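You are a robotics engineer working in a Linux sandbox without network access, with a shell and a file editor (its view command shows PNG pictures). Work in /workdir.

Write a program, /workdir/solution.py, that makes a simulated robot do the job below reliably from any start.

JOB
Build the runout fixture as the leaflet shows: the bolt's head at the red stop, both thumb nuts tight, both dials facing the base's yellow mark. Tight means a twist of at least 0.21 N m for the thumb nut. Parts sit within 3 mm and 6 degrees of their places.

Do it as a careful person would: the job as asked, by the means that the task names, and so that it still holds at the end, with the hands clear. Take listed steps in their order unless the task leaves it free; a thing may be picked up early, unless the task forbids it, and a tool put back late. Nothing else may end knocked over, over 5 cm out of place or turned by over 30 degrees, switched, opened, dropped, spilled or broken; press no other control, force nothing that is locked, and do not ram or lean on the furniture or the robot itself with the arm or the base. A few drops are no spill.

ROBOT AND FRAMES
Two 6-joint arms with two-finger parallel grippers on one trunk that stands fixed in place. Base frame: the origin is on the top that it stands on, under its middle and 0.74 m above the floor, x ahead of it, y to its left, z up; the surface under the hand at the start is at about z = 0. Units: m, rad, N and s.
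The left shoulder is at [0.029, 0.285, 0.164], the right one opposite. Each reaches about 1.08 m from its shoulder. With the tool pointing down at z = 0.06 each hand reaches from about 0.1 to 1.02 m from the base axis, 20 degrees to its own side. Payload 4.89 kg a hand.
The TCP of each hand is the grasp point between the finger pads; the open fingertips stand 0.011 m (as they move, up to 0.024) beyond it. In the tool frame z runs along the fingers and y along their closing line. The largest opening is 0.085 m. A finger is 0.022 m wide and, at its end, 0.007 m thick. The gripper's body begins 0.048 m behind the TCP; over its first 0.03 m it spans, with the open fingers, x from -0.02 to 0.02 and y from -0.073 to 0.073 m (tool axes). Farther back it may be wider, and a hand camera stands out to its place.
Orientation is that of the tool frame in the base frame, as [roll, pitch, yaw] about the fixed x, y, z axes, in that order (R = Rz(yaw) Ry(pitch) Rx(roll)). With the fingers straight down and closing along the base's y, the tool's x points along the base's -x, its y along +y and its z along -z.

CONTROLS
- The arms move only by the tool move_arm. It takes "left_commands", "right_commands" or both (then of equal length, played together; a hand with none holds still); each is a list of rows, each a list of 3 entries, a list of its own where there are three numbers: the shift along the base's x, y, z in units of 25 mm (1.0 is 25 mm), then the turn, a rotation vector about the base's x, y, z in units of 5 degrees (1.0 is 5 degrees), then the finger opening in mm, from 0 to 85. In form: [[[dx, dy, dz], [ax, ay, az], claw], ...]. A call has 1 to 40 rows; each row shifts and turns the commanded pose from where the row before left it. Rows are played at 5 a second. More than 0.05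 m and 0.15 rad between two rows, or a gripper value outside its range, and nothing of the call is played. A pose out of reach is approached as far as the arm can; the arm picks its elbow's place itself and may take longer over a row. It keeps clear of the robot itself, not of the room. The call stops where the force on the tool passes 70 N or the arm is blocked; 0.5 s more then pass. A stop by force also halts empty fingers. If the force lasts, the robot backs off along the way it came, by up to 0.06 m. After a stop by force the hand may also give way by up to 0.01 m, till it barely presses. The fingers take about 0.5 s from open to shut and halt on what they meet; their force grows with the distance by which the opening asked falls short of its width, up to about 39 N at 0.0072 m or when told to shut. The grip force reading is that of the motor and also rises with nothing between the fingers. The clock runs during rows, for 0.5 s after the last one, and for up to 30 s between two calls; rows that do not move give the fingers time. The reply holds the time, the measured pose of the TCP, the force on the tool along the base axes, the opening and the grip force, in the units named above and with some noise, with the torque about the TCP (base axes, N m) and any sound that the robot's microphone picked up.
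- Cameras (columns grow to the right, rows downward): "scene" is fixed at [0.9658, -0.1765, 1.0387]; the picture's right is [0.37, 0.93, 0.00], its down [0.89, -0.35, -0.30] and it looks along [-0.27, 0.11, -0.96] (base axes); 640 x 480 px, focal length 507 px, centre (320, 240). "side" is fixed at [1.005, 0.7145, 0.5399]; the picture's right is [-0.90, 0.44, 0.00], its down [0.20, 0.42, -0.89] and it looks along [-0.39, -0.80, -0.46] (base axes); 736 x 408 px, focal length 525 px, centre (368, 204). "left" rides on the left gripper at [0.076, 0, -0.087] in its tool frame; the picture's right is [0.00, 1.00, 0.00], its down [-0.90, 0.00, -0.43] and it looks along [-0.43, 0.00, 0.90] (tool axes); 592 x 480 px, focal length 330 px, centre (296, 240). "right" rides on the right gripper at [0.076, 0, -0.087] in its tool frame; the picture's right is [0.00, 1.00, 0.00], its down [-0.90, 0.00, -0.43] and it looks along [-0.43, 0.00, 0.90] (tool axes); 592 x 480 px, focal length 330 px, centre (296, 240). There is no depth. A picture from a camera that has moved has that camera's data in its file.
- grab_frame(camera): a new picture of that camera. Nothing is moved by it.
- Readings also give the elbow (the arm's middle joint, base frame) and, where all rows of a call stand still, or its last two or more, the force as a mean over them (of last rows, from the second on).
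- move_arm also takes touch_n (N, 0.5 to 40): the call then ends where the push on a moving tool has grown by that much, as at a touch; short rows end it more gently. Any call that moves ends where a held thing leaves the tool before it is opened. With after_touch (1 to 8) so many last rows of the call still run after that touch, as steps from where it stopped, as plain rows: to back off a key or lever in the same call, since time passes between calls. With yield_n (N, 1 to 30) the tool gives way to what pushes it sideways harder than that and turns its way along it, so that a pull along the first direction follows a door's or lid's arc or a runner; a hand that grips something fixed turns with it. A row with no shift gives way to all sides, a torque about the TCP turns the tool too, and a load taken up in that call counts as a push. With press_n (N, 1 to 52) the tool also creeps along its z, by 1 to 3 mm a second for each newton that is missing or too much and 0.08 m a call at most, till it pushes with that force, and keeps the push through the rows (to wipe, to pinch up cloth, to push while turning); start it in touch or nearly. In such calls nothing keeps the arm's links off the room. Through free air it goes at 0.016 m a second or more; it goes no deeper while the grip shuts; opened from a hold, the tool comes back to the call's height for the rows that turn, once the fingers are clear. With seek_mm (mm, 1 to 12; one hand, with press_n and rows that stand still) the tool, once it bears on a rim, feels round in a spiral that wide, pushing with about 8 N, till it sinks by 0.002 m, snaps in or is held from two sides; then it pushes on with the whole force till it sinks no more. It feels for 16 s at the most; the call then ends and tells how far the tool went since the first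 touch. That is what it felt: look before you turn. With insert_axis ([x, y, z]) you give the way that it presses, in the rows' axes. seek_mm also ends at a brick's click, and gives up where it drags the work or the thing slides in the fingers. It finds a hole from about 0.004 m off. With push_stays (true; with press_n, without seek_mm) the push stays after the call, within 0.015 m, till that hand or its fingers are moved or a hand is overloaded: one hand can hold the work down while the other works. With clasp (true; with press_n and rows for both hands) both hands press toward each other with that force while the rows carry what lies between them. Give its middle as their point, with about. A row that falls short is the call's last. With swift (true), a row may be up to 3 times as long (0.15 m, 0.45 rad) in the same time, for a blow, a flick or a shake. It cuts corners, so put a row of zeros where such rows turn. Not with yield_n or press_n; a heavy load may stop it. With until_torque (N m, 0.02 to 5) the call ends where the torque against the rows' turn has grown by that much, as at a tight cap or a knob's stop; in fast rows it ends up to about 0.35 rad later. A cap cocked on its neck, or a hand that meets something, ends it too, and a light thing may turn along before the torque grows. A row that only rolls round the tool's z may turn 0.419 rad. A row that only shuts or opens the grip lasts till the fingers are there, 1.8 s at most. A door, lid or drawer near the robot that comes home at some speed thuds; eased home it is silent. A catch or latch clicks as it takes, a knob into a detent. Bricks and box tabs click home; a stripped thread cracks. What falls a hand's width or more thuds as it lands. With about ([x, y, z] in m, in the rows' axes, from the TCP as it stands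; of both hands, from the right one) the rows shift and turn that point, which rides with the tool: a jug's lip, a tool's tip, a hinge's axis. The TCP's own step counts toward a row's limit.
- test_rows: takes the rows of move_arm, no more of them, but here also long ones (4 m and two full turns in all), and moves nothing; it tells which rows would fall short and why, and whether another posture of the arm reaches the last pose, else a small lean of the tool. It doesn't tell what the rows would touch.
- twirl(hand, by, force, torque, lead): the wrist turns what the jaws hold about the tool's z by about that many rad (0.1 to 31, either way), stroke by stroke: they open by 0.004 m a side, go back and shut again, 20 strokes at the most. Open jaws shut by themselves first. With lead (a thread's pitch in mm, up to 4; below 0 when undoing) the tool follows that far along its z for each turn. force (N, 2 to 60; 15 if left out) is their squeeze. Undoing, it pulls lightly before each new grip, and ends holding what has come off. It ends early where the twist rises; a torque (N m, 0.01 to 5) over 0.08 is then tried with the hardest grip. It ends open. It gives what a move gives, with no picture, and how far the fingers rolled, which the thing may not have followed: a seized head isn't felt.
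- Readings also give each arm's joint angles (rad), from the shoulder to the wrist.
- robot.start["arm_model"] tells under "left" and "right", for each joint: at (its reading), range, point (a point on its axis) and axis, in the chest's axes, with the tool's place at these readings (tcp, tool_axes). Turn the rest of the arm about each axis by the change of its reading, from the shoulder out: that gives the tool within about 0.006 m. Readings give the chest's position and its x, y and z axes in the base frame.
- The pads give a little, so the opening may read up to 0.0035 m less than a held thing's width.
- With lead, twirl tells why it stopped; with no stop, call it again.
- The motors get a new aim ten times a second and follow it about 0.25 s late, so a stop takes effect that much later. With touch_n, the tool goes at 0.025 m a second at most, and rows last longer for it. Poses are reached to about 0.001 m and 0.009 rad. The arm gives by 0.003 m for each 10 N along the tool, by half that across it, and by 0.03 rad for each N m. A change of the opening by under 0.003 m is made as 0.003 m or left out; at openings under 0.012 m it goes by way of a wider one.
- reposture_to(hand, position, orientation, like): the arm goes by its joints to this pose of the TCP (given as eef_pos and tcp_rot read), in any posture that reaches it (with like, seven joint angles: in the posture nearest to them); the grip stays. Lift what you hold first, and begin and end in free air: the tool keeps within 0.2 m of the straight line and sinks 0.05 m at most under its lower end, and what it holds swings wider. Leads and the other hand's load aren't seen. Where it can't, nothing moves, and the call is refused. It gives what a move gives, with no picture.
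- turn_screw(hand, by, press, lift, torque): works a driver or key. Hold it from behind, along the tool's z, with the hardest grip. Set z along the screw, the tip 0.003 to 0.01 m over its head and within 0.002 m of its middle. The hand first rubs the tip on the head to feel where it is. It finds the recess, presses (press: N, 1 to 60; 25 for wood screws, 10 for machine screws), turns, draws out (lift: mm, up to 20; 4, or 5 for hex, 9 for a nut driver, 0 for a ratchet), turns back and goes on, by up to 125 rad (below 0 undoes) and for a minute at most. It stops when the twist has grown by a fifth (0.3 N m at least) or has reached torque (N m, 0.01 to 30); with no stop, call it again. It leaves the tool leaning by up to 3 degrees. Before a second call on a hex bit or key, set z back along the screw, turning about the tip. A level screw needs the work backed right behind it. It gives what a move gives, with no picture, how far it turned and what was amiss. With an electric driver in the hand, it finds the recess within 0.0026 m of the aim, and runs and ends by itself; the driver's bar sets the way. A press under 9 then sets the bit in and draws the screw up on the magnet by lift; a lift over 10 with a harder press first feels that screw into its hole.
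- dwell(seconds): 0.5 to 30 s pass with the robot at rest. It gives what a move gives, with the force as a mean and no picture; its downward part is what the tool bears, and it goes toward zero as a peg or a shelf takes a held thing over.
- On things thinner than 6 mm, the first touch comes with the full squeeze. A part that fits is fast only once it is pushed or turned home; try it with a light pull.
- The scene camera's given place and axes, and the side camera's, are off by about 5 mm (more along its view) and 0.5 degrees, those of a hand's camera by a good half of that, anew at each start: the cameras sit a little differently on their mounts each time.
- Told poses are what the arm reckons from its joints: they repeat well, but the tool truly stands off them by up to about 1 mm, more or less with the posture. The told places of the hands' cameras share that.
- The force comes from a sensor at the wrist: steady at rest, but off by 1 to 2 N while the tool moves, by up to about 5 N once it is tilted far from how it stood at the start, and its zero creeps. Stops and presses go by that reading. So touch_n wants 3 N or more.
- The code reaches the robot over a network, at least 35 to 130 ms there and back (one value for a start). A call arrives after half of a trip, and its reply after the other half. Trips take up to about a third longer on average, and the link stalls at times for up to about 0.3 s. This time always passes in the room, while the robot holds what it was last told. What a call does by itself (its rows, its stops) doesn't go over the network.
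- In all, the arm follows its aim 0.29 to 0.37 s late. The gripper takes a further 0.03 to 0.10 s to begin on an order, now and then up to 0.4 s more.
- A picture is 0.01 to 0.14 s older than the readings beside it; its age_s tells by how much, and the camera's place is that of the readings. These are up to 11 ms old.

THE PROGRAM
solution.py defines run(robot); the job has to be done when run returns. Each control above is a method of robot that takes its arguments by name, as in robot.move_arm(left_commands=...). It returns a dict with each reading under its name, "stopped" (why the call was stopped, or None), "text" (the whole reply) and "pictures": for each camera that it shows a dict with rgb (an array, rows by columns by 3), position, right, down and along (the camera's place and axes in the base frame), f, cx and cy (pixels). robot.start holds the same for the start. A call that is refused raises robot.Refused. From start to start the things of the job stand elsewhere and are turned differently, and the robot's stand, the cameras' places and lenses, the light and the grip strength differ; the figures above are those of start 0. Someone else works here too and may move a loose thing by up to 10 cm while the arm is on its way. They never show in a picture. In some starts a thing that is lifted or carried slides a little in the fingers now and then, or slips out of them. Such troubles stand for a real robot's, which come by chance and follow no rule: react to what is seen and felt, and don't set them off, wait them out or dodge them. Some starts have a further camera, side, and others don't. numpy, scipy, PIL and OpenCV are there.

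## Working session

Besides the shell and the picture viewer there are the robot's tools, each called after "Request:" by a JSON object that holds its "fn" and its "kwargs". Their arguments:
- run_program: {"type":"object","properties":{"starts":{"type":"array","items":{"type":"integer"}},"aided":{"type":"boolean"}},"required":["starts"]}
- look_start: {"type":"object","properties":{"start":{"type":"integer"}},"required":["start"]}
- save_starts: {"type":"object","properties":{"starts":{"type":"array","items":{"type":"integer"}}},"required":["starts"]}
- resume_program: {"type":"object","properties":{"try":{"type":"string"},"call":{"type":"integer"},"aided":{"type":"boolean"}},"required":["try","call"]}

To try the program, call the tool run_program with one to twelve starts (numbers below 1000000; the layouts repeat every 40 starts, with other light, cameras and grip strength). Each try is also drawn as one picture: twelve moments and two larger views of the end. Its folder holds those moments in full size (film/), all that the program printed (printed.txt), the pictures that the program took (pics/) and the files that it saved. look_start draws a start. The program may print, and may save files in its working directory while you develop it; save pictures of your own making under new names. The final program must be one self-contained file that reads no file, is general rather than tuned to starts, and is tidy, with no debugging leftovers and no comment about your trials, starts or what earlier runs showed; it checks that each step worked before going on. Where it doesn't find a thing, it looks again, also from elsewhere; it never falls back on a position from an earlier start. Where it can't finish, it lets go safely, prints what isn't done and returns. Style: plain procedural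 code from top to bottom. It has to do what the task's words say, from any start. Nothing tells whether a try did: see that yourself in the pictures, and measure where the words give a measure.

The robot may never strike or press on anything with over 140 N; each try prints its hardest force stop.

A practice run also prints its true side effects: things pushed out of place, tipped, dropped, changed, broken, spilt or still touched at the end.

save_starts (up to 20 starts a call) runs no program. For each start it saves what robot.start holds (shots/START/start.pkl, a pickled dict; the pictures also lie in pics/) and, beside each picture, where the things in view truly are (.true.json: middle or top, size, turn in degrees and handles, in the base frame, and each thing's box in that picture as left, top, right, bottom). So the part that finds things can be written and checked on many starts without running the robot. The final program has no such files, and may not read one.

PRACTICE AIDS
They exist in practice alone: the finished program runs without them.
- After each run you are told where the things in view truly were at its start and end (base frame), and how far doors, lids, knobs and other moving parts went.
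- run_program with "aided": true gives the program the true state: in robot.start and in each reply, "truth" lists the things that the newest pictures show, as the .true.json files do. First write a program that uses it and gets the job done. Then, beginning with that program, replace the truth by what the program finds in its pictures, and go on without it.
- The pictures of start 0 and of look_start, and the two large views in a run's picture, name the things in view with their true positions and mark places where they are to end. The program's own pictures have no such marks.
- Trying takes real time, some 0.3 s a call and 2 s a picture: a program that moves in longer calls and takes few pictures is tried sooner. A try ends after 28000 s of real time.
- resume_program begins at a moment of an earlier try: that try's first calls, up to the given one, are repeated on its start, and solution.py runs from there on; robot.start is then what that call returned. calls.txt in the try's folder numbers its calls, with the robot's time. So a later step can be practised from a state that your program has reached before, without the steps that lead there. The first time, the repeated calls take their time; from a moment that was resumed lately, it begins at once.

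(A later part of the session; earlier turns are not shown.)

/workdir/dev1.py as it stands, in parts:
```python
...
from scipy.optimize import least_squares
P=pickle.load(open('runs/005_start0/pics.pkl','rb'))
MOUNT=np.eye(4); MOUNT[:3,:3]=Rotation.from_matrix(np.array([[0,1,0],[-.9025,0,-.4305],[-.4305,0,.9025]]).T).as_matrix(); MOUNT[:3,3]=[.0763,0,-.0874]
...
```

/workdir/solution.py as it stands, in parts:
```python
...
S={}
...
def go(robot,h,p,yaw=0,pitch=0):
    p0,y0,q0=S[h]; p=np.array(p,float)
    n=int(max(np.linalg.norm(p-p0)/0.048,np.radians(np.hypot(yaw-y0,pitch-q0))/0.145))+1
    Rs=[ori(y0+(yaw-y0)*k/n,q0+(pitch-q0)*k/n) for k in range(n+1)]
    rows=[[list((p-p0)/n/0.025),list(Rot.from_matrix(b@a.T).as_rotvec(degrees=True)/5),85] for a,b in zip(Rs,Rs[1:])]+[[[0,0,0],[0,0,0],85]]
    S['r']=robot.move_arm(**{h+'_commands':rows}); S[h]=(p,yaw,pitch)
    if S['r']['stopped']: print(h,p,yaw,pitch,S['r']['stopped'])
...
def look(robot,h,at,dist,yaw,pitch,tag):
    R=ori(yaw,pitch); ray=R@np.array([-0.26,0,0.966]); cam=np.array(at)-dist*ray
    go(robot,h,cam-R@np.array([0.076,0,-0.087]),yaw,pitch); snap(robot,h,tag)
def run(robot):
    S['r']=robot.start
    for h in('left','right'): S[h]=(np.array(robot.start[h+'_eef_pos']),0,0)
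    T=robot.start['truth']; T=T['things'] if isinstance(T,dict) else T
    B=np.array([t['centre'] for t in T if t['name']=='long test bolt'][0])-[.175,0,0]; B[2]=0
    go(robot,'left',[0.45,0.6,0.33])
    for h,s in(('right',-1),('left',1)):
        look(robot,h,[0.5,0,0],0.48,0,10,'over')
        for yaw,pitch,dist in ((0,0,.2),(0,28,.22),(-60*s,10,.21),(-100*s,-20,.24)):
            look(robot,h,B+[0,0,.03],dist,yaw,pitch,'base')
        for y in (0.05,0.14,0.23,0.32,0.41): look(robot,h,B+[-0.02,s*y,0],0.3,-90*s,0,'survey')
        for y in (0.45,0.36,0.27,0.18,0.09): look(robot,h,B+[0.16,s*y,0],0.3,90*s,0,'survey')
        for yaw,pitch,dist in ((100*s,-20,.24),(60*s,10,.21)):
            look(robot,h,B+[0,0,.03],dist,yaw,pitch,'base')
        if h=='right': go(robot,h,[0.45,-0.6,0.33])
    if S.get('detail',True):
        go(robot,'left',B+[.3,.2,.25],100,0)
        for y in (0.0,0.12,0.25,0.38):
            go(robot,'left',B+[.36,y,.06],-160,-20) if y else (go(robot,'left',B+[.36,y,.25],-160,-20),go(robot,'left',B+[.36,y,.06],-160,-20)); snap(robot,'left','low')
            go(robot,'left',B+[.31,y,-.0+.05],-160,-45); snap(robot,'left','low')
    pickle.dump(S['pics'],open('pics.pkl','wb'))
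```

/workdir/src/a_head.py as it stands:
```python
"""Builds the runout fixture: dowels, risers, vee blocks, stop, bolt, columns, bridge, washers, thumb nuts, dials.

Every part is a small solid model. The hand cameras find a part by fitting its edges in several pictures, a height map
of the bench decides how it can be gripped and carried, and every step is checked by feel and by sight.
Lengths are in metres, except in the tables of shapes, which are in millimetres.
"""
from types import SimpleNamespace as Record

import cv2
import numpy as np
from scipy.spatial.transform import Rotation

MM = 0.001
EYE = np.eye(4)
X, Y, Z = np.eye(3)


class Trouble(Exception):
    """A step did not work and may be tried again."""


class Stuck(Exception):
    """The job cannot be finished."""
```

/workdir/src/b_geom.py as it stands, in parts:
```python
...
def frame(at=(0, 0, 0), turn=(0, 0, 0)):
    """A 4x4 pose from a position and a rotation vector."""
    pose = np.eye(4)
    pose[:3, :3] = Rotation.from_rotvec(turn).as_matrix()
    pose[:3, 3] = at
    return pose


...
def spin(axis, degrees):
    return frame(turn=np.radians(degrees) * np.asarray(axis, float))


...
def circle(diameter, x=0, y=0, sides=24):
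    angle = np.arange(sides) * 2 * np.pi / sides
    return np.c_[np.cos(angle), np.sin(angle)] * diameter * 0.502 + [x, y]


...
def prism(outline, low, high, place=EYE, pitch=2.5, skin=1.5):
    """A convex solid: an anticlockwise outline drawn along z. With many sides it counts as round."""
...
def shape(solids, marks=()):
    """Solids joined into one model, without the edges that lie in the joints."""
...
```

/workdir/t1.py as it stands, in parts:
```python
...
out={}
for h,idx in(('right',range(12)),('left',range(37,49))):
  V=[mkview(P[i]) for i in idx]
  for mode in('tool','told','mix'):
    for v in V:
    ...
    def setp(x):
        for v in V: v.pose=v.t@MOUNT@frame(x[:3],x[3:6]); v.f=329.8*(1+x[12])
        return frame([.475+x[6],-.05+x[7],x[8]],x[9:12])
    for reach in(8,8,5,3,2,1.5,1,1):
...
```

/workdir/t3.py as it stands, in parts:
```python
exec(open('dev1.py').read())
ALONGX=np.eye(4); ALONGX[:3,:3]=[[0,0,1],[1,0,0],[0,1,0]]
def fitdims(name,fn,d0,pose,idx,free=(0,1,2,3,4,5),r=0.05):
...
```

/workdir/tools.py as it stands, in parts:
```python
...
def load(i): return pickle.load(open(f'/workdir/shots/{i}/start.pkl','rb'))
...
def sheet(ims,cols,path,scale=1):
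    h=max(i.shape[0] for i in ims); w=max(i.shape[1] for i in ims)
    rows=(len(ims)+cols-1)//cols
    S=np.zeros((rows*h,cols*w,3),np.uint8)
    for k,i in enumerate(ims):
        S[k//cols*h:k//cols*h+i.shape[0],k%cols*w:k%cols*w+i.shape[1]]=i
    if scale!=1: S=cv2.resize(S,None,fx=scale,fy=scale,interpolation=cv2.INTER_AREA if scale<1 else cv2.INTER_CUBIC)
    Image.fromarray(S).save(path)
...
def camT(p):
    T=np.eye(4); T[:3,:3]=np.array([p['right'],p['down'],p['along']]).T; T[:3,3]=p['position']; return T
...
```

View /workdir/tmp/a.png

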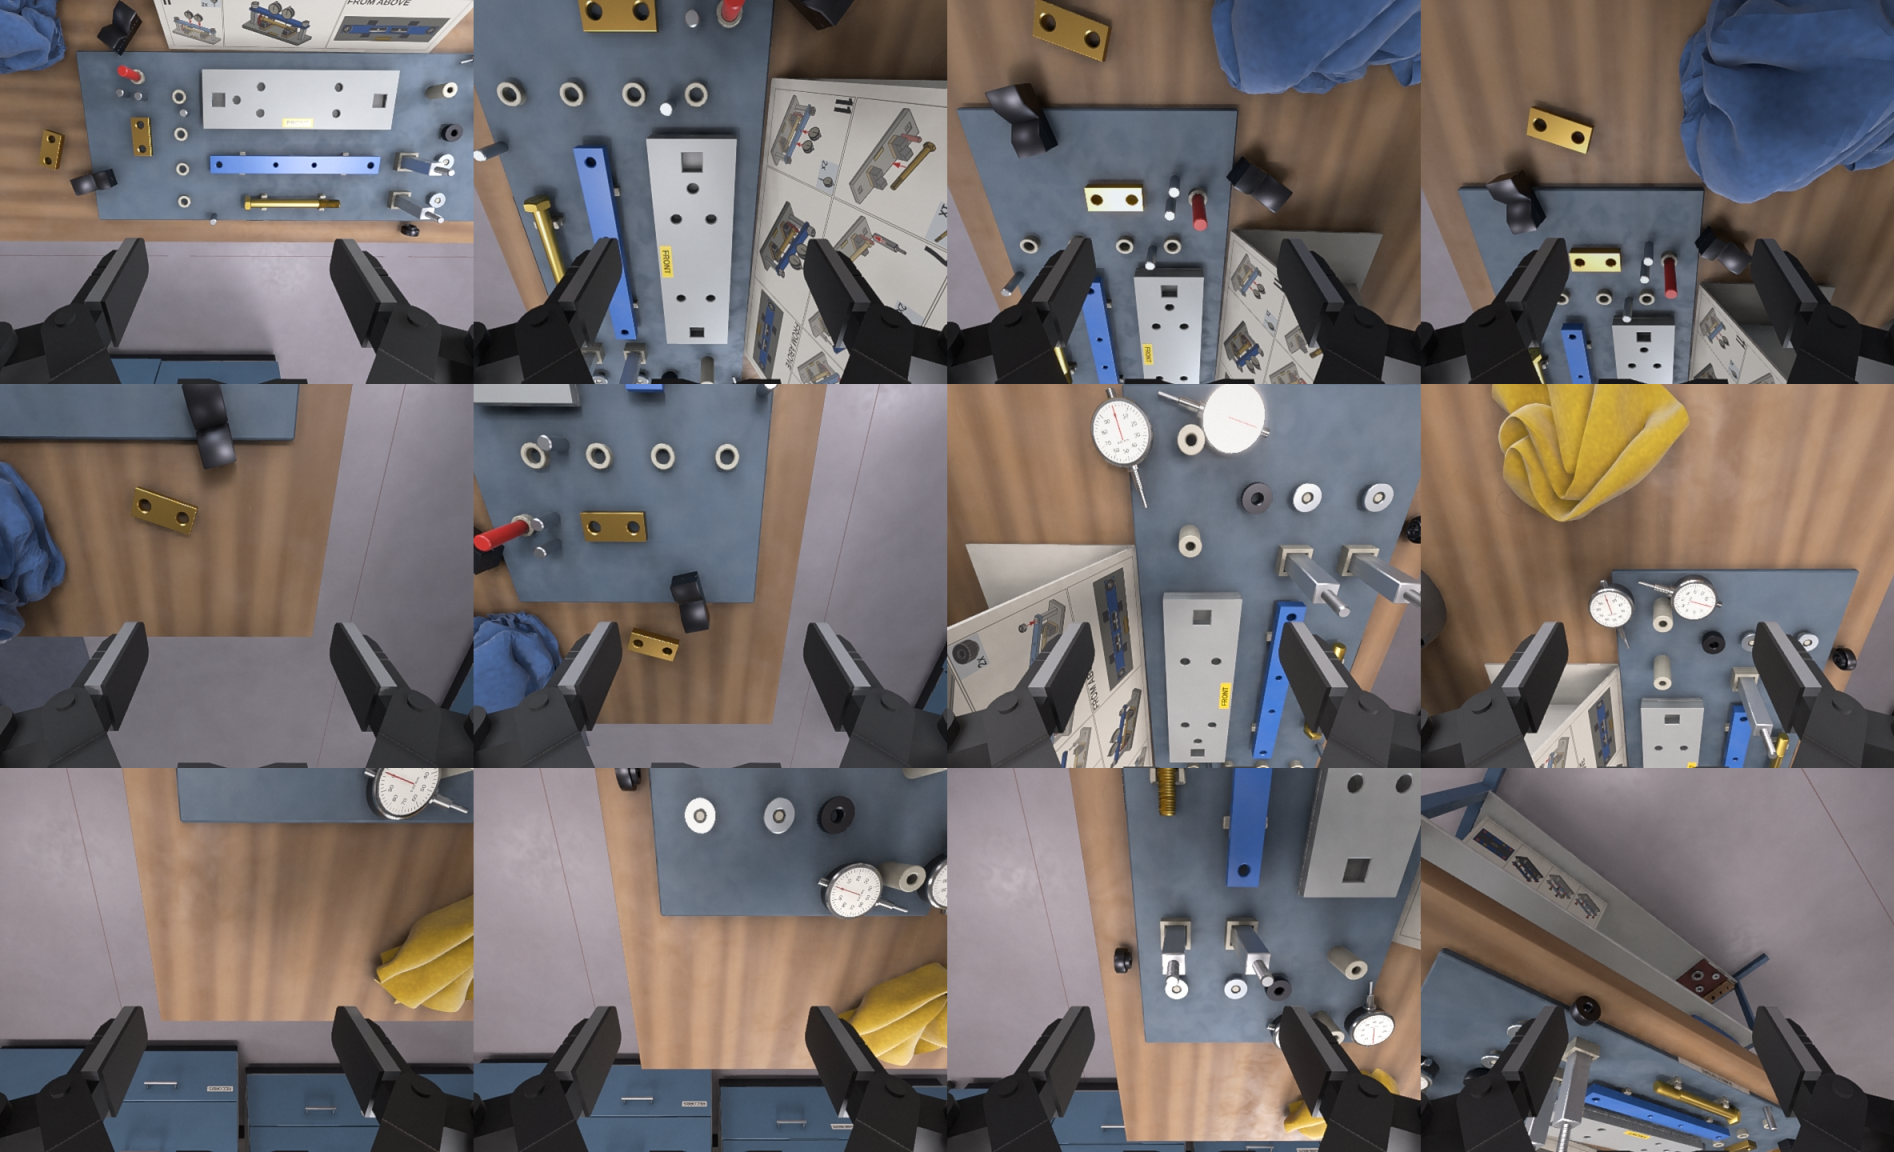

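```bash
cd /workdir; python3 - <<'E'
from tools import *
P=pickle.load(open('runs/006_start3/pics.pkl','rb'))
p=P[30]['pic']; C=camT(p); u,v=(1122-947)/.8,(960-768)/.8
d=C[:3,:3]@[(u-296)/330,(v-240)/330,1]; print(C[:3,3]+d*(0.014-C[2,3])/d[2])
s=open('solution.py').read()
a=s.index("    if S.get('detail'"); b=s.index("    pickle.dump")
open('src/dev_collect.py','w').write(s[:a]+s[b:])
a0=s.index("    go(robot,'left',[0.45,0.6")
open('solution.py','w').write(s[:a0]+'''    go(robot,'right',[0.45,-0.6,0.33])
    for yaw,pitch,dist in ((0,0,.2),(0,28,.22),(-60,10,.21),(-100,-20,.24),(60,10,.21)):
        look(robot,'left',B+[0,0,.03],dist,yaw,pitch,'base')
    at=np.array([0.643,0.528,0.01])
    for yaw,pitch,dist in ((60,10,.25),(130,10,.17),(130,-35,.16),(85,-35,.16),(40,-35,.16),(40,14,.17),(-50,14,.17),(-50,-35,.17),(-5,-45,.17),(-5,0,.3)):
        look(robot,'left',at,dist,yaw,pitch,'dial')
    at=np.array([0.655,0.385,0.01])
    for yaw,pitch,dist in ((-5,0,.3),(-70,0,.2),(-90,-35,.17),(-120,-35,.17),(-120,0,.3)):
        look(robot,'left',at,dist,yaw,pitch,'nut')
'''+s[b:])
E
```

```text
[0.65696445 0.3316206  0.014     ]
```

Request:
{"fn": "run_program", "kwargs": {"starts": [1], "aided": true}}

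```text
start 1: the program ran to its end; ended at 51 s after 41 calls; force stops 0; side effects: none; picture: runs/007_start1/film.png
truly, at the start (base frame, m): dowel pin middle [0.434, -0.289, 0.017], turned 122.0 degrees; dowel pin middle [0.67, 0.201, 0.006], turned -93.0 degrees; dowel pin middle [0.493, -0.117, 0.027], turned -85.0 degrees; dowel pin middle [0.442, -0.122, 0.027], turned 63.0 degrees; riser block middle [0.622, -0.036, 0.016], turned 90.0 degrees; vee block middle [0.645, -0.291, 0.014], turned 147.0 degrees; riser block middle [0.472, -0.179, 0.016], turned 23.0 degrees; vee block middle [0.478, -0.306, 0.014], turned -165.0 degrees; end stop middle [0.39, -0.162, 0.042], turned 90.0 degrees; long test bolt middle [0.6, 0.1, 0.026], turned 180.0 degrees; gauge bridge middle [0.53, 0.1, 0.024], turned 90.0 degrees; square column middle [0.595, 0.297, 0.065], turned 90.0 degrees; thick washer middle [0.595, 0.365, 0.02], turned 90.0 degrees; square column middle [0.525, 0.297, 0.065], turned 90.0 degrees; thick washer middle [0.525, 0.365, 0.02], turned 90.0 degrees; dial gauge middle [0.643, 0.528, 0.01], turned 130.0 degrees
truly, at the end (base frame, m): dowel pin middle [0.434, -0.289, 0.017], turned 122.0 degrees; dowel pin middle [0.67, 0.201, 0.006], turned -93.0 degrees; dowel pin middle [0.493, -0.117, 0.027], turned -85.0 degrees; dowel pin middle [0.442, -0.122, 0.027], turned 63.0 degrees; riser block middle [0.622, -0.036, 0.016], turned 90.0 degrees; vee block middle [0.645, -0.291, 0.014], turned 147.0 degrees; riser block middle [0.472, -0.179, 0.016], turned 23.0 degrees; vee block middle [0.478, -0.306, 0.014], turned -165.0 degrees; end stop middle [0.39, -0.162, 0.042], turned 90.0 degrees; long test bolt middle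 [0.601, 0.1, 0.026], turned 180.0 degrees; gauge bridge middle [0.53, 0.1, 0.024], turned 90.0 degrees; square column middle [0.595, 0.297, 0.065], turned 90.0 degrees; thick washer middle [0.595, 0.365, 0.02], turned 90.0 degrees; square column middle [0.525, 0.297, 0.065], turned 90.0 degrees; thick washer middle [0.525, 0.365, 0.02], turned 90.0 degrees; dial gauge middle [0.643, 0.528, 0.01], turned 130.0 degrees
```

```bash
cd /workdir; python3 -c "
from tools import *
P=pickle.load(open('runs/007_start1/pics.pkl','rb'))
Q=pickle.load(open('runs/006_start3/pics.pkl','rb'))
ims=[P[i]['pic']['rgb'][0:296,130:460] for i in (6,7,8,9,10,12,13)]
ims+=[cv2.resize(P[i]['pic']['rgb'][90:200,235:358],(330,296),interpolation=cv2.INTER_CUBIC) for i in (17,18)]
ims+=[cv2.resize(Q[30]['pic']['rgb'][210:270,185:252],(330,296),interpolation=cv2.INTER_CUBIC),cv2.resize(Q[39]['pic']['rgb'][270:335,170:242],(330,296),interpolation=cv2.INTER_CUBIC),cv2.resize(Q[31]['pic']['rgb'][100:200,140:252],(330,296),interpolation=cv2.INTER_CUBIC)]
ims=[(255*(i/255.)**.7).astype('u1') for i in ims]
sheet(ims,4,'tmp/a.png',1.4)
"
```

```text
(no output)
```

View /workdir/tmp/a.png

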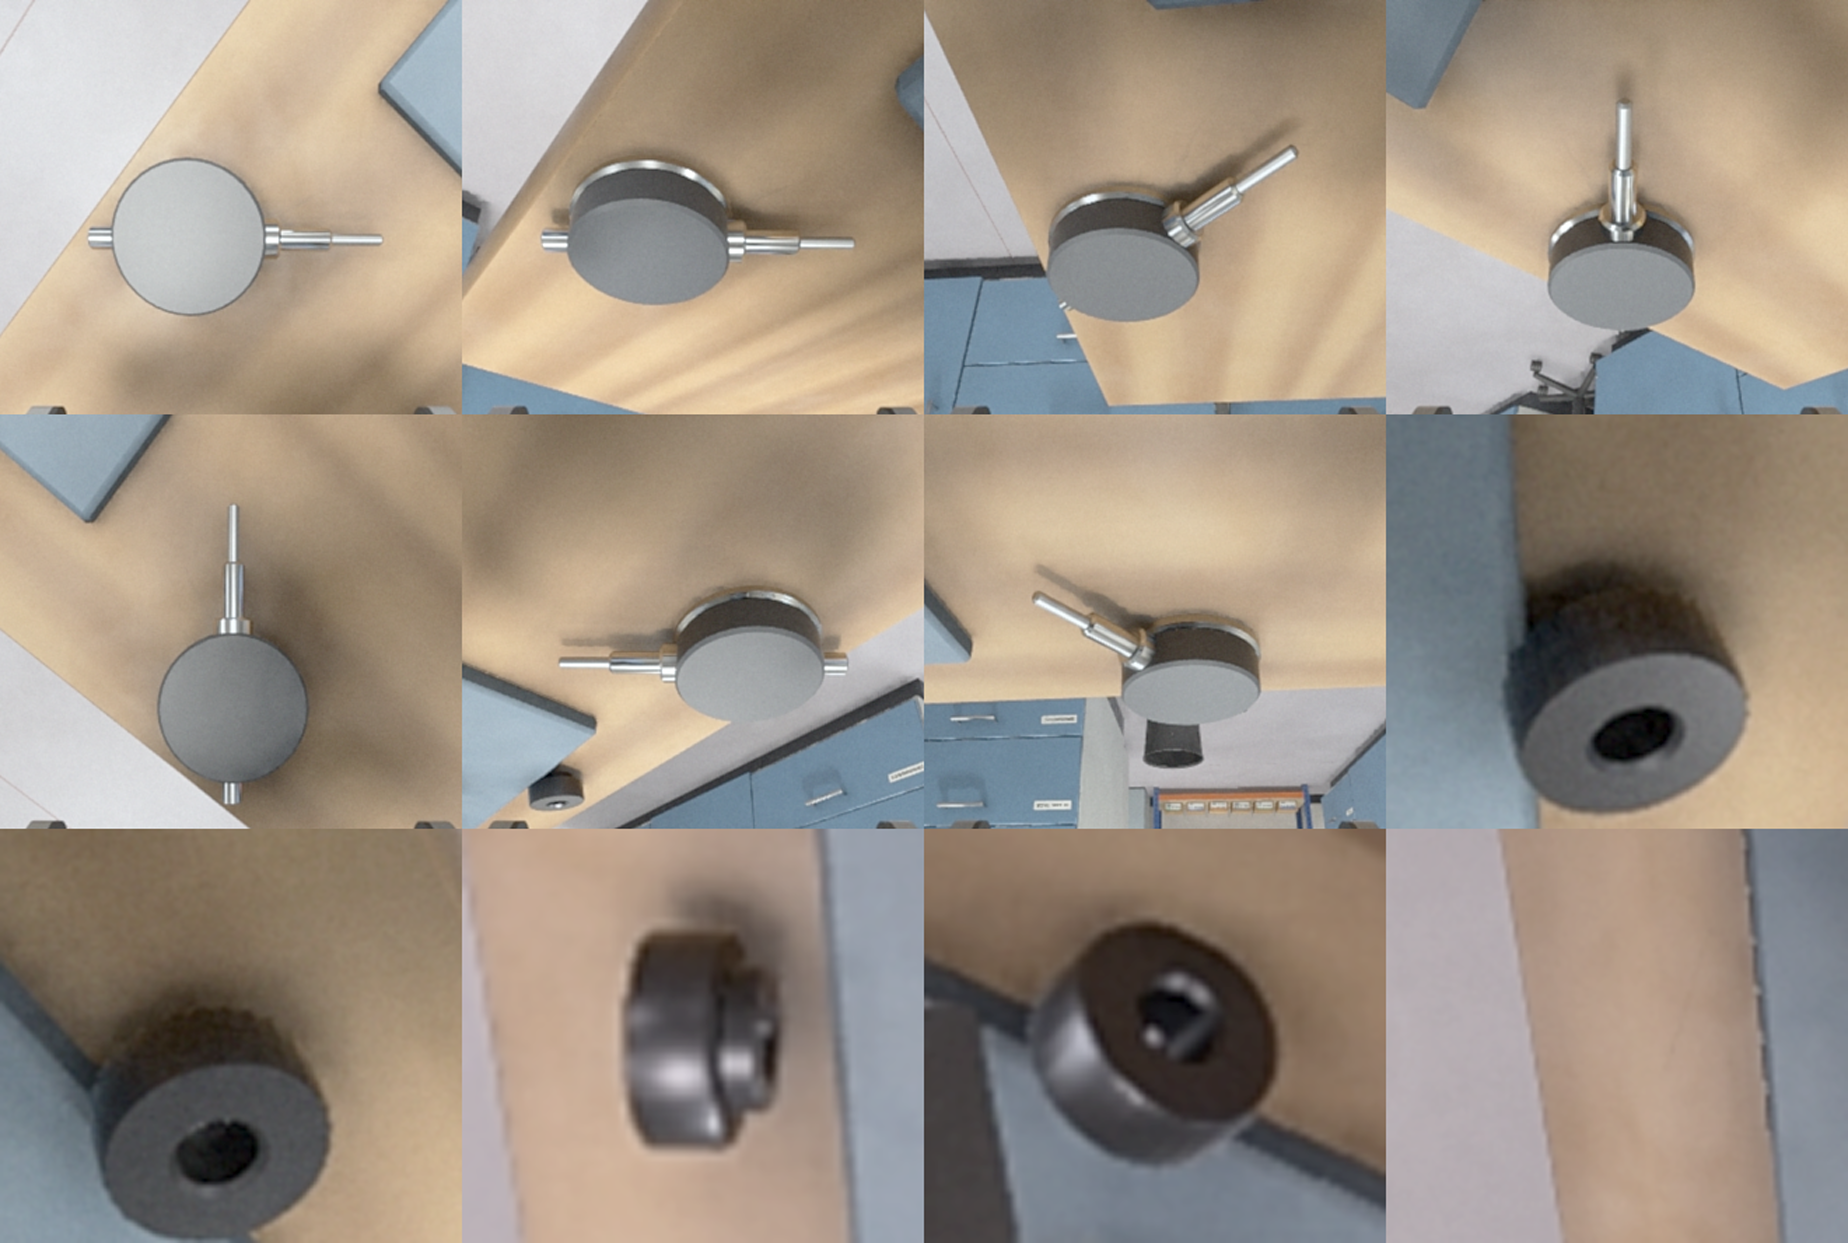

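```bash
cd /workdir; cp src/dev_collect.py solution.py
sed -e "s#runs/005_start0#runs/007_start1#" dev1.py > dev1b.py
python3 - <<'E'
s=open('/workdir/t1.py').read().replace('dev1.py','dev1b.py').replace("(('right',range(12)),('left',range(37,49)))","(('left',range(5)),)").replace("('tool','told','mix')","('mix',)").replace(".475+x[6],-.05+x[7],x[8]",".425+x[6],.1+x[7],.004+x[8]").replace("329.8*(1+x[12])","329.8").replace("cal0","cal1")
exec(s)
s=open('/workdir/t3.py').read().replace("exec(open('dev1.py').read())","exec(open('dev1b.py').read().replace('cal0','cal1').replace('(1-.0015)','1'))")
exec(s[:s.index("def vee")])
def dial(a,b,c,d,e,f,g,h,k,D,bz):
    return shape([prism(circle(D),-9.5,bz,ALONGX),prism(circle(54),bz,9.5,ALONGX),prism(circle(a,k,0,12),25,b),prism(circle(c,k,0,12),-d,-25),prism(circle(e,k,0,12),-f,-d),prism(circle(g,k,0,12),-h,-f)])
P0=frame([.643,.528,.0095])
for a in (40,):
  for dd in (-8,):
    ax=spin(Z,-140)[:3,0]
    R=np.eye(4); R[:3,0]=-Z; 
    for ang in(40,220):
        zz=spin(Z,ang)[:3,0]; R[:3,2]=zz; R[:3,1]=np.cross(zz,-Z)
        fitdims('dial',dial,[7,34.1,12,32.1,8,50.1,4,68.1,-1,52,6.1],frame(P0[:3,3]+zz*.017)@R,[7,5,6,8,9,10,11,12,13,14],r=.08)
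tools.sheet(ims,2,'tmp/a.png',1.5)
E
```

```text
left mix [-2.74  2.03  5.77  2.96  5.13 -4.23 -0.39 -0.27 -0.27  0.9   4.58  1.16
  0.  ] [0.37 0.36 0.14 0.25 0.22]
  per view rms [0.03 0.07 0.32] [0.04 0.13 0.55]
dial [ 6.6 35.1 12.3 31.3  5.9 49.2  2.1 67.5 -0.2 50.4  5.8] at [180.8 587.9   9.3] [-177.2   88.9 -137.2] 0.47
dial [ 2.4 34.3 10.1 32.1  8.9 49.6  3.2 68.1 -0.5 52.3  7.1] at [155.3 567.1   9.8] [-114.7   89.8  105.3] 0.11
```

View /workdir/tmp/a.png

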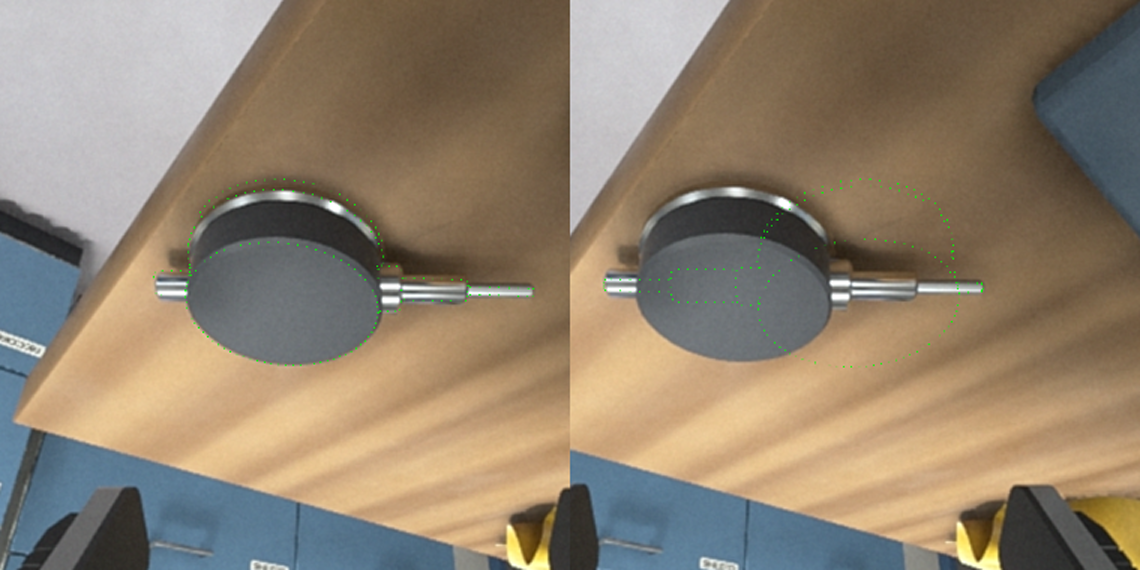

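Request:
{"fn": "run_program", "kwargs": {"starts": [40,42,44,45,46,47,48,49,51,54], "aided": true}}

```text
start 40: the program ran to its end; ended at 79 s after 70 calls; force stops 0; side effects: none; picture: runs/008_start40/film.png
truly, at the start (base frame, m): dowel pin middle [0.707, -0.22, 0.017], turned 122.0 degrees; dowel pin middle [0.456, -0.431, 0.006], turned 180.0 degrees; dowel pin middle [0.53, -0.245, 0.027], turned 90.0 degrees; dowel pin middle [0.556, -0.326, 0.027], turned -42.0 degrees; riser block middle [0.703, -0.33, 0.013], turned 123.0 degrees; vee block middle [0.726, -0.436, 0.015], turned -174.0 degrees; riser block middle [0.505, -0.32, 0.016], turned 10.0 degrees; vee block middle [0.342, -0.312, 0.014], turned -170.0 degrees; end stop middle [0.44, -0.312, 0.042], turned 90.0 degrees; long test bolt middle [0.65, -0.05, 0.026], turned 180.0 degrees; gauge bridge middle [0.58, -0.05, 0.024], turned 90.0 degrees; square column middle [0.645, 0.147, 0.065], turned 90.0 degrees; thick washer middle [0.645, 0.215, 0.02], turned 90.0 degrees; square column middle [0.575, 0.147, 0.065], turned 90.0 degrees; thick washer middle [0.575, 0.215, 0.02], turned 90.0 degrees; dial gauge middle [0.693, 0.142, 0.019], turned -59.0 degrees
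truly, at the end (base frame, m): dowel pin middle [0.707, -0.22, 0.017], turned 122.0 degrees; dowel pin middle [0.456, -0.431, 0.006], turned 180.0 degrees; dowel pin middle [0.53, -0.245, 0.027], turned 90.0 degrees; dowel pin middle [0.556, -0.326, 0.027], turned -42.0 degrees; riser block middle [0.703, -0.33, 0.013], turned 123.0 degrees; vee block middle [0.726, -0.436, 0.015], turned -174.0 degrees; riser block middle [0.505, -0.32, 0.016], turned 10.0 degrees; vee block middle [0.342, -0.312, 0.014], turned -170.0 degrees; end stop middle [0.44, -0.312, 0.042], turned 90.0 degrees; long test bolt middle [0.65, -0.05, 0.026], turned 180.0 degrees; gauge bridge middle [0.58, -0.05, 0.024], turned 90.0 degrees; square column middle [0.645, 0.147, 0.065], turned 90.0 degrees; thick washer middle [0.645, 0.215, 0.02], turned 90.0 degrees; square column middle [0.575, 0.147, 0.065], turned 90.0 degrees; thick washer middle [0.575, 0.215, 0.02], turned 90.0 degrees; dial gauge middle [0.693, 0.142, 0.019], turned -59.0 degrees

start 42: the program ran to its end; ended at 75 s after 70 calls; force stops 0; side effects: none; picture: runs/008_start42/film.png
truly, at the start (base frame, m): dowel pin middle [0.321, -0.162, 0.017], turned 60.0 degrees; dowel pin middle [0.66, -0.175, 0.006], turned -90.0 degrees; dowel pin middle [0.509, -0.115, 0.027], turned 66.0 degrees; dowel pin middle [0.429, -0.128, 0.027], turned -172.0 degrees; riser block middle [0.544, -0.267, 0.015], turned 29.0 degrees; vee block middle [0.461, -0.297, 0.014], turned 98.0 degrees; riser block middle [0.485, -0.162, 0.016], turned 90.0 degrees; vee block middle [0.68, -0.055, 0.015], turned 14.0 degrees; end stop middle [0.39, -0.162, 0.042], turned 90.0 degrees; long test bolt middle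 [0.6, 0.1, 0.026], turned 180.0 degrees; gauge bridge middle [0.53, 0.1, 0.024], turned 90.0 degrees; square column middle [0.595, 0.297, 0.065], turned 90.0 degrees; thick washer middle [0.595, 0.365, 0.02], turned 90.0 degrees; square column middle [0.525, 0.297, 0.065], turned 90.0 degrees; thick washer middle [0.525, 0.365, 0.02], turned 90.0 degrees; dial gauge middle [0.367, 0.381, 0.02], turned -67.0 degrees
truly, at the end (base frame, m): dowel pin middle [0.321, -0.162, 0.017], turned 60.0 degrees; dowel pin middle [0.66, -0.175, 0.006], turned -90.0 degrees; dowel pin middle [0.509, -0.115, 0.027], turned 66.0 degrees; dowel pin middle [0.429, -0.128, 0.027], turned -172.0 degrees; riser block middle [0.544, -0.267, 0.015], turned 29.0 degrees; vee block middle [0.461, -0.297, 0.014], turned 98.0 degrees; riser block middle [0.485, -0.162, 0.016], turned 90.0 degrees; vee block middle [0.68, -0.055, 0.015], turned 14.0 degrees; end stop middle [0.39, -0.162, 0.042], turned 90.0 degrees; long test bolt middle [0.601, 0.1, 0.026], turned 180.0 degrees; gauge bridge middle [0.53, 0.1, 0.024], turned 90.0 degrees; square column middle [0.595, 0.297, 0.065], turned 90.0 degrees; thick washer middle [0.595, 0.365, 0.02], turned 90.0 degrees; square column middle [0.525, 0.297, 0.065], turned 90.0 degrees; thick washer middle [0.525, 0.365, 0.02], turned 90.0 degrees; dial gauge middle [0.367, 0.381, 0.02], turned -67.0 degrees

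start 44: the program ran to its end; ended at 74 s after 70 calls; force stops 0; side effects: none; picture: runs/008_start44/film.png
truly, at the start (base frame, m): dowel pin middle [0.543, -0.052, 0.027], turned 126.0 degrees; dowel pin middle [0.726, -0.104, 0.017], turned -86.0 degrees; dowel pin middle [0.545, -0.166, 0.027], turned -45.0 degrees; dowel pin middle [0.542, -0.224, 0.027], turned -151.0 degrees; riser block middle [0.449, -0.3, 0.016], turned 88.0 degrees; vee block middle [0.686, -0.286, 0.024], turned 98.0 degrees; riser block middle [0.489, -0.216, 0.016], turned 151.0 degrees; vee block middle [0.579, -0.341, 0.019], turned 44.0 degrees; end stop middle [0.44, -0.212, 0.042], turned 90.0 degrees; long test bolt middle [0.65, 0.05, 0.026], turned 180.0 degrees; gauge bridge middle [0.58, 0.05, 0.024], turned 90.0 degrees; square column middle [0.645, 0.247, 0.065], turned 90.0 degrees; thick washer middle [0.645, 0.315, 0.02], turned 90.0 degrees; square column middle [0.575, 0.247, 0.065], turned 90.0 degrees; thick washer middle [0.575, 0.315, 0.02], turned 90.0 degrees; dial gauge middle [0.4, 0.404, 0.02], turned -33.0 degrees
truly, at the end (base frame, m): dowel pin middle [0.543, -0.052, 0.027], turned 126.0 degrees; dowel pin middle [0.726, -0.104, 0.017], turned -86.0 degrees; dowel pin middle [0.545, -0.166, 0.027], turned -45.0 degrees; dowel pin middle [0.542, -0.224, 0.027], turned -151.0 degrees; riser block middle [0.449, -0.3, 0.016], turned 88.0 degrees; vee block middle [0.686, -0.286, 0.024], turned 98.0 degrees; riser block middle [0.489, -0.216, 0.016], turned 151.0 degrees; vee block middle [0.579, -0.341, 0.019], turned 44.0 degrees; end stop middle [0.44, -0.212, 0.042], turned 90.0 degrees; long test bolt middle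 [0.65, 0.05, 0.026], turned 180.0 degrees; gauge bridge middle [0.58, 0.05, 0.024], turned 90.0 degrees; square column middle [0.645, 0.247, 0.065], turned 90.0 degrees; thick washer middle [0.645, 0.315, 0.02], turned 90.0 degrees; square column middle [0.575, 0.247, 0.065], turned 90.0 degrees; thick washer middle [0.575, 0.315, 0.02], turned 90.0 degrees; dial gauge middle [0.4, 0.404, 0.02], turned -33.0 degrees

start 45: the program ran to its end; ended at 79 s after 70 calls; force stops 0; side effects: none; picture: runs/008_start45/film.png
truly, at the start (base frame, m): dowel pin middle [0.334, -0.161, 0.017], turned -149.0 degrees; dowel pin middle [0.33, -0.226, 0.017], turned 5.0 degrees; dowel pin middle [0.48, -0.095, 0.027], turned 90.0 degrees; dowel pin middle [0.484, -0.121, 0.027], turned -16.0 degrees; riser block middle [0.552, -0.324, 0.006], turned 113.0 degrees; vee block middle [0.659, -0.237, 0.02], turned 162.0 degrees; riser block middle [0.485, -0.162, 0.016], turned 90.0 degrees; vee block middle [0.418, -0.272, 0.022], turned -17.0 degrees; end stop middle [0.39, -0.162, 0.042], turned 90.0 degrees; long test bolt middle [0.6, 0.1, 0.026], turned 180.0 degrees; gauge bridge middle [0.53, 0.1, 0.024], turned 90.0 degrees; square column middle [0.595, 0.297, 0.065], turned 90.0 degrees; thick washer middle [0.595, 0.365, 0.02], turned 90.0 degrees; square column middle [0.525, 0.297, 0.065], turned 90.0 degrees; thick washer middle [0.525, 0.365, 0.02], turned 90.0 degrees; dial gauge middle [0.614, 0.233, 0.02], turned -80.0 degrees
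truly, at the end (base frame, m): dowel pin middle [0.334, -0.161, 0.017], turned -149.0 degrees; dowel pin middle [0.33, -0.226, 0.017], turned 5.0 degrees; dowel pin middle [0.48, -0.095, 0.027], turned 90.0 degrees; dowel pin middle [0.484, -0.121, 0.027], turned -16.0 degrees; riser block middle [0.552, -0.324, 0.006], turned 113.0 degrees; vee block middle [0.659, -0.237, 0.02], turned 162.0 degrees; riser block middle [0.485, -0.162, 0.016], turned 90.0 degrees; vee block middle [0.418, -0.272, 0.022], turned -17.0 degrees; end stop middle [0.39, -0.162, 0.042], turned 90.0 degrees; long test bolt middle [0.6, 0.1, 0.026], turned 180.0 degrees; gauge bridge middle [0.53, 0.1, 0.024], turned 90.0 degrees; square column middle [0.595, 0.297, 0.065], turned 90.0 degrees; thick washer middle [0.595, 0.365, 0.02], turned 90.0 degrees; square column middle [0.525, 0.297, 0.065], turned 90.0 degrees; thick washer middle [0.525, 0.365, 0.02], turned 90.0 degrees; dial gauge middle [0.614, 0.233, 0.02], turned -80.0 degrees

start 46: the program ran to its end; ended at 77 s after 70 calls; force stops 0; side effects: none; picture: runs/008_start46/film.png
truly, at the start (base frame, m): dowel pin middle [0.489, -0.399, 0.027], turned 84.0 degrees; dowel pin middle [0.712, -0.42, 0.017], turned 168.0 degrees; dowel pin middle [0.569, -0.316, 0.027], turned 7.0 degrees; dowel pin middle [0.444, -0.327, 0.027], turned 17.0 degrees; riser block middle [0.635, -0.362, 0.016], turned 90.0 degrees; vee block middle [0.627, -0.497, 0.014], turned -105.0 degrees; riser block middle [0.5, -0.333, 0.016], turned -154.0 degrees; vee block middle [0.499, -0.499, 0.014], turned -171.0 degrees; end stop middle [0.44, -0.362, 0.042], turned 90.0 degrees; long test bolt middle [0.65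, -0.1, 0.026], turned 180.0 degrees; gauge bridge middle [0.58, -0.1, 0.024], turned 90.0 degrees; square column middle [0.645, 0.097, 0.065], turned 90.0 degrees; thick washer middle [0.645, 0.165, 0.02], turned 90.0 degrees; square column middle [0.575, 0.097, 0.065], turned 90.0 degrees; thick washer middle [0.575, 0.165, 0.02], turned 90.0 degrees; dial gauge middle [0.396, 0.189, 0.019], turned 59.0 degrees
truly, at the end (base frame, m): dowel pin middle [0.489, -0.399, 0.027], turned 84.0 degrees; dowel pin middle [0.712, -0.42, 0.017], turned 168.0 degrees; dowel pin middle [0.569, -0.316, 0.027], turned 7.0 degrees; dowel pin middle [0.444, -0.327, 0.027], turned 17.0 degrees; riser block middle [0.635, -0.362, 0.016], turned 90.0 degrees; vee block middle [0.627, -0.497, 0.014], turned -105.0 degrees; riser block middle [0.5, -0.333, 0.016], turned -154.0 degrees; vee block middle [0.499, -0.499, 0.014], turned -171.0 degrees; end stop middle [0.44, -0.362, 0.042], turned 90.0 degrees; long test bolt middle [0.65, -0.1, 0.026], turned 180.0 degrees; gauge bridge middle [0.58, -0.1, 0.024], turned 90.0 degrees; square column middle [0.645, 0.097, 0.065], turned 90.0 degrees; thick washer middle [0.645, 0.165, 0.02], turned 90.0 degrees; square column middle [0.575, 0.097, 0.065], turned 90.0 degrees; thick washer middle [0.575, 0.165, 0.02], turned 90.0 degrees; dial gauge middle [0.396, 0.189, 0.019], turned 59.0 degrees

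start 47: the program ran to its end; ended at 75 s after 70 calls; force stops 0; side effects: none; picture: runs/008_start47/film.png
truly, at the start (base frame, m): dowel pin middle [0.475, -0.279, 0.027], turned 131.0 degrees; dowel pin middle [0.644, -0.35, 0.017], turned 20.0 degrees; dowel pin middle [0.542, -0.168, 0.027], turned 34.0 degrees; dowel pin middle [0.441, -0.181, 0.027], turned 158.0 degrees; riser block middle [0.672, -0.09, 0.016], turned -151.0 degrees; vee block middle [0.608, -0.293, 0.024], turned 123.0 degrees; riser block middle [0.502, -0.221, 0.016], turned -51.0 degrees; vee block middle [0.379, -0.269, 0.02], turned 162.0 degrees; end stop middle [0.44, -0.212, 0.042], turned 90.0 degrees; long test bolt middle [0.65, 0.05, 0.026], turned 180.0 degrees; gauge bridge middle [0.58, 0.05, 0.024], turned 90.0 degrees; square column middle [0.645, 0.247, 0.065], turned 90.0 degrees; thick washer middle [0.645, 0.315, 0.02], turned 90.0 degrees; square column middle [0.575, 0.247, 0.065], turned 90.0 degrees; thick washer middle [0.575, 0.315, 0.02], turned 90.0 degrees; dial gauge middle [0.51, 0.321, 0.02], turned -139.0 degrees
truly, at the end (base frame, m): dowel pin middle [0.475, -0.279, 0.027], turned 131.0 degrees; dowel pin middle [0.644, -0.35, 0.017], turned 20.0 degrees; dowel pin middle [0.542, -0.168, 0.027], turned 34.0 degrees; dowel pin middle [0.441, -0.181, 0.027], turned 158.0 degrees; riser block middle [0.672, -0.09, 0.016], turned -151.0 degrees; vee block middle [0.608, -0.293, 0.024], turned 123.0 degrees; riser block middle [0.502, -0.221, 0.016], turned -51.0 degrees; vee block middle [0.379, -0.269, 0.02], turned 162.0 degrees; end stop middle [0.44, -0.212, 0.042], turned 90.0 degrees; long test bolt middle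 [0.65, 0.05, 0.026], turned 180.0 degrees; gauge bridge middle [0.58, 0.05, 0.024], turned 90.0 degrees; square column middle [0.645, 0.247, 0.065], turned 90.0 degrees; thick washer middle [0.645, 0.315, 0.02], turned 90.0 degrees; square column middle [0.575, 0.247, 0.065], turned 90.0 degrees; thick washer middle [0.575, 0.315, 0.02], turned 90.0 degrees; dial gauge middle [0.51, 0.321, 0.02], turned -139.0 degrees

start 48: the program ran to its end; ended at 78 s after 70 calls; force stops 0; side effects: none; picture: runs/008_start48/film.png
truly, at the start (base frame, m): dowel pin middle [0.655, 0.016, 0.027], turned 111.0 degrees; dowel pin middle [0.548, -0.525, 0.017], turned -12.0 degrees; dowel pin middle [0.508, -0.291, 0.027], turned 0.0 degrees; dowel pin middle [0.548, -0.323, 0.027], turned -148.0 degrees; riser block middle [0.707, -0.286, 0.011], turned -172.0 degrees; vee block middle [0.611, -0.355, 0.024], turned 175.0 degrees; riser block middle [0.535, -0.362, 0.016], turned 90.0 degrees; vee block middle [0.544, -0.499, 0.015], turned 74.0 degrees; end stop middle [0.44, -0.362, 0.042], turned 90.0 degrees; long test bolt middle [0.651, -0.1, 0.026], turned -180.0 degrees; gauge bridge middle [0.58, -0.1, 0.024], turned 90.0 degrees; square column middle [0.645, 0.097, 0.065], turned 90.0 degrees; thick washer middle [0.645, 0.165, 0.02], turned 90.0 degrees; square column middle [0.575, 0.097, 0.065], turned 90.0 degrees; thick washer middle [0.575, 0.165, 0.02], turned 90.0 degrees; dial gauge middle [0.398, 0.205, 0.019], turned 54.0 degrees
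truly, at the end (base frame, m): dowel pin middle [0.655, 0.016, 0.027], turned 111.0 degrees; dowel pin middle [0.548, -0.525, 0.017], turned -12.0 degrees; dowel pin middle [0.508, -0.291, 0.027], turned 0.0 degrees; dowel pin middle [0.548, -0.323, 0.027], turned -148.0 degrees; riser block middle [0.707, -0.286, 0.011], turned -172.0 degrees; vee block middle [0.611, -0.355, 0.024], turned 175.0 degrees; riser block middle [0.535, -0.362, 0.016], turned 90.0 degrees; vee block middle [0.544, -0.499, 0.015], turned 74.0 degrees; end stop middle [0.44, -0.362, 0.042], turned 90.0 degrees; long test bolt middle [0.651, -0.1, 0.026], turned -180.0 degrees; gauge bridge middle [0.58, -0.1, 0.024], turned 90.0 degrees; square column middle [0.645, 0.097, 0.065], turned 90.0 degrees; thick washer middle [0.645, 0.165, 0.02], turned 90.0 degrees; square column middle [0.575, 0.097, 0.065], turned 90.0 degrees; thick washer middle [0.575, 0.165, 0.02], turned 90.0 degrees; dial gauge middle [0.398, 0.205, 0.019], turned 54.0 degrees

start 49: the program ran to its end; ended at 76 s after 70 calls; force stops 0; side effects: none; picture: runs/008_start49/film.png
truly, at the start (base frame, m): dowel pin middle [0.662, -0.148, 0.017], turned 17.0 degrees; dowel pin middle [0.304, -0.21, 0.017], turned 164.0 degrees; dowel pin middle [0.503, -0.065, 0.027], turned 158.0 degrees; dowel pin middle [0.42, -0.095, 0.027], turned 90.0 degrees; riser block middle [0.49, -0.313, 0.006], turned -129.0 degrees; vee block middle [0.639, -0.04, 0.024], turned -58.0 degrees; riser block middle [0.47, -0.166, 0.016], turned 31.0 degrees; vee block middle [0.575, -0.197, 0.024], turned -159.0 degrees; end stop middle [0.39, -0.162, 0.042], turned 90.0 degrees; long test bolt middle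 [0.6, 0.1, 0.026], turned 180.0 degrees; gauge bridge middle [0.53, 0.1, 0.024], turned 90.0 degrees; square column middle [0.595, 0.297, 0.065], turned 90.0 degrees; thick washer middle [0.595, 0.365, 0.02], turned 90.0 degrees; square column middle [0.525, 0.297, 0.065], turned 90.0 degrees; thick washer middle [0.526, 0.365, 0.02], turned 100.0 degrees; dial gauge middle [0.481, 0.379, 0.02], turned 130.0 degrees
truly, at the end (base frame, m): dowel pin middle [0.662, -0.148, 0.017], turned 17.0 degrees; dowel pin middle [0.304, -0.21, 0.017], turned 164.0 degrees; dowel pin middle [0.503, -0.065, 0.027], turned 158.0 degrees; dowel pin middle [0.42, -0.095, 0.027], turned 90.0 degrees; riser block middle [0.49, -0.313, 0.006], turned -129.0 degrees; vee block middle [0.639, -0.04, 0.024], turned -58.0 degrees; riser block middle [0.47, -0.166, 0.016], turned 31.0 degrees; vee block middle [0.575, -0.197, 0.024], turned -159.0 degrees; end stop middle [0.39, -0.162, 0.042], turned 90.0 degrees; long test bolt middle [0.601, 0.1, 0.026], turned 180.0 degrees; gauge bridge middle [0.53, 0.1, 0.024], turned 90.0 degrees; square column middle [0.595, 0.297, 0.065], turned 90.0 degrees; thick washer middle [0.595, 0.365, 0.02], turned 90.0 degrees; square column middle [0.525, 0.297, 0.065], turned 90.0 degrees; thick washer middle [0.526, 0.365, 0.02], turned 100.0 degrees; dial gauge middle [0.481, 0.379, 0.02], turned 130.0 degrees

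start 51: the program ran to its end; ended at 79 s after 70 calls; force stops 0; side effects: none; picture: runs/008_start51/film.png
truly, at the start (base frame, m): dowel pin middle [0.561, -0.302, 0.017], turned -86.0 degrees; dowel pin middle [0.486, -0.199, 0.027], turned 161.0 degrees; dowel pin middle [0.501, -0.082, 0.027], turned -65.0 degrees; dowel pin middle [0.42, -0.095, 0.027], turned 90.0 degrees; riser block middle [0.554, -0.161, 0.016], turned -40.0 degrees; vee block middle [0.656, 0.108, 0.019], turned -175.0 degrees; riser block middle [0.449, -0.149, 0.016], turned -66.0 degrees; vee block middle [0.438, -0.286, 0.02], turned -40.0 degrees; end stop middle [0.39, -0.162, 0.042], turned 90.0 degrees; long test bolt middle [0.6, 0.1, 0.026], turned 180.0 degrees; gauge bridge middle [0.53, 0.1, 0.024], turned 90.0 degrees; square column middle [0.595, 0.297, 0.065], turned 90.0 degrees; thick washer middle [0.595, 0.365, 0.02], turned 90.0 degrees; square column middle [0.525, 0.297, 0.065], turned 90.0 degrees; thick washer middle [0.525, 0.365, 0.02], turned 90.0 degrees; dial gauge middle [0.642, 0.389, 0.019], turned -93.0 degrees
truly, at the end (base frame, m): dowel pin middle [0.561, -0.302, 0.017], turned -86.0 degrees; dowel pin middle [0.486, -0.199, 0.027], turned 161.0 degrees; dowel pin middle [0.501, -0.082, 0.027], turned -65.0 degrees; dowel pin middle [0.42, -0.095, 0.027], turned 90.0 degrees; riser block middle [0.554, -0.161, 0.016], turned -41.0 degrees; vee block middle [0.656, 0.108, 0.019], turned -175.0 degrees; riser block middle [0.449, -0.149, 0.016], turned -66.0 degrees; vee block middle [0.438, -0.286, 0.02], turned -40.0 degrees; end stop middle [0.39, -0.162, 0.042], turned 90.0 degrees; long test bolt middle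 [0.6, 0.1, 0.026], turned 180.0 degrees; gauge bridge middle [0.53, 0.1, 0.024], turned 90.0 degrees; square column middle [0.595, 0.297, 0.065], turned 90.0 degrees; thick washer middle [0.595, 0.365, 0.02], turned 90.0 degrees; square column middle [0.525, 0.297, 0.065], turned 90.0 degrees; thick washer middle [0.525, 0.365, 0.02], turned 90.0 degrees; dial gauge middle [0.642, 0.389, 0.019], turned -93.0 degrees

start 54: the program ran to its end; ended at 73 s after 70 calls; force stops 0; side effects: runout leaflet is still touched; picture: runs/008_start54/film.png
truly, at the start (base frame, m): dowel pin middle [0.604, -0.328, 0.027], turned -124.0 degrees; dowel pin middle [0.656, -0.362, 0.017], turned 14.0 degrees; dowel pin middle [0.505, -0.315, 0.027], turned -76.0 degrees; dowel pin middle [0.42, -0.295, 0.027], turned 90.0 degrees; riser block middle [0.374, -0.419, 0.016], turned -28.0 degrees; vee block middle [0.632, -0.425, 0.024], turned 146.0 degrees; riser block middle [0.485, -0.362, 0.016], turned 90.0 degrees; vee block middle [0.449, -0.511, 0.014], turned 88.0 degrees; end stop middle [0.39, -0.362, 0.042], turned 90.0 degrees; long test bolt middle [0.6, -0.1, 0.026], turned 180.0 degrees; gauge bridge middle [0.53, -0.1, 0.024], turned 90.0 degrees; square column middle [0.595, 0.097, 0.065], turned 90.0 degrees; thick washer middle [0.595, 0.165, 0.02], turned 90.0 degrees; square column middle [0.525, 0.097, 0.065], turned 90.0 degrees; dial gauge middle [0.542, 0.145, 0.024], turned -165.0 degrees; dial gauge middle [0.471, 0.306, 0.01], turned 154.0 degrees
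truly, at the end (base frame, m): dowel pin middle [0.604, -0.328, 0.027], turned -124.0 degrees; dowel pin middle [0.656, -0.362, 0.017], turned 14.0 degrees; dowel pin middle [0.505, -0.315, 0.027], turned -76.0 degrees; dowel pin middle [0.42, -0.295, 0.027], turned 90.0 degrees; riser block middle [0.374, -0.419, 0.016], turned -28.0 degrees; vee block middle [0.632, -0.425, 0.024], turned 146.0 degrees; riser block middle [0.485, -0.362, 0.016], turned 90.0 degrees; vee block middle [0.449, -0.511, 0.014], turned 88.0 degrees; end stop middle [0.39, -0.362, 0.042], turned 90.0 degrees; long test bolt middle [0.601, -0.1, 0.026], turned 180.0 degrees; gauge bridge middle [0.53, -0.1, 0.024], turned 90.0 degrees; square column middle [0.595, 0.097, 0.065], turned 90.0 degrees; thick washer middle [0.595, 0.165, 0.02], turned 90.0 degrees; square column middle [0.525, 0.097, 0.065], turned 90.0 degrees; dial gauge middle [0.543, 0.145, 0.024], turned -165.0 degrees; dial gauge middle [0.471, 0.306, 0.01], turned 154.0 degrees
```

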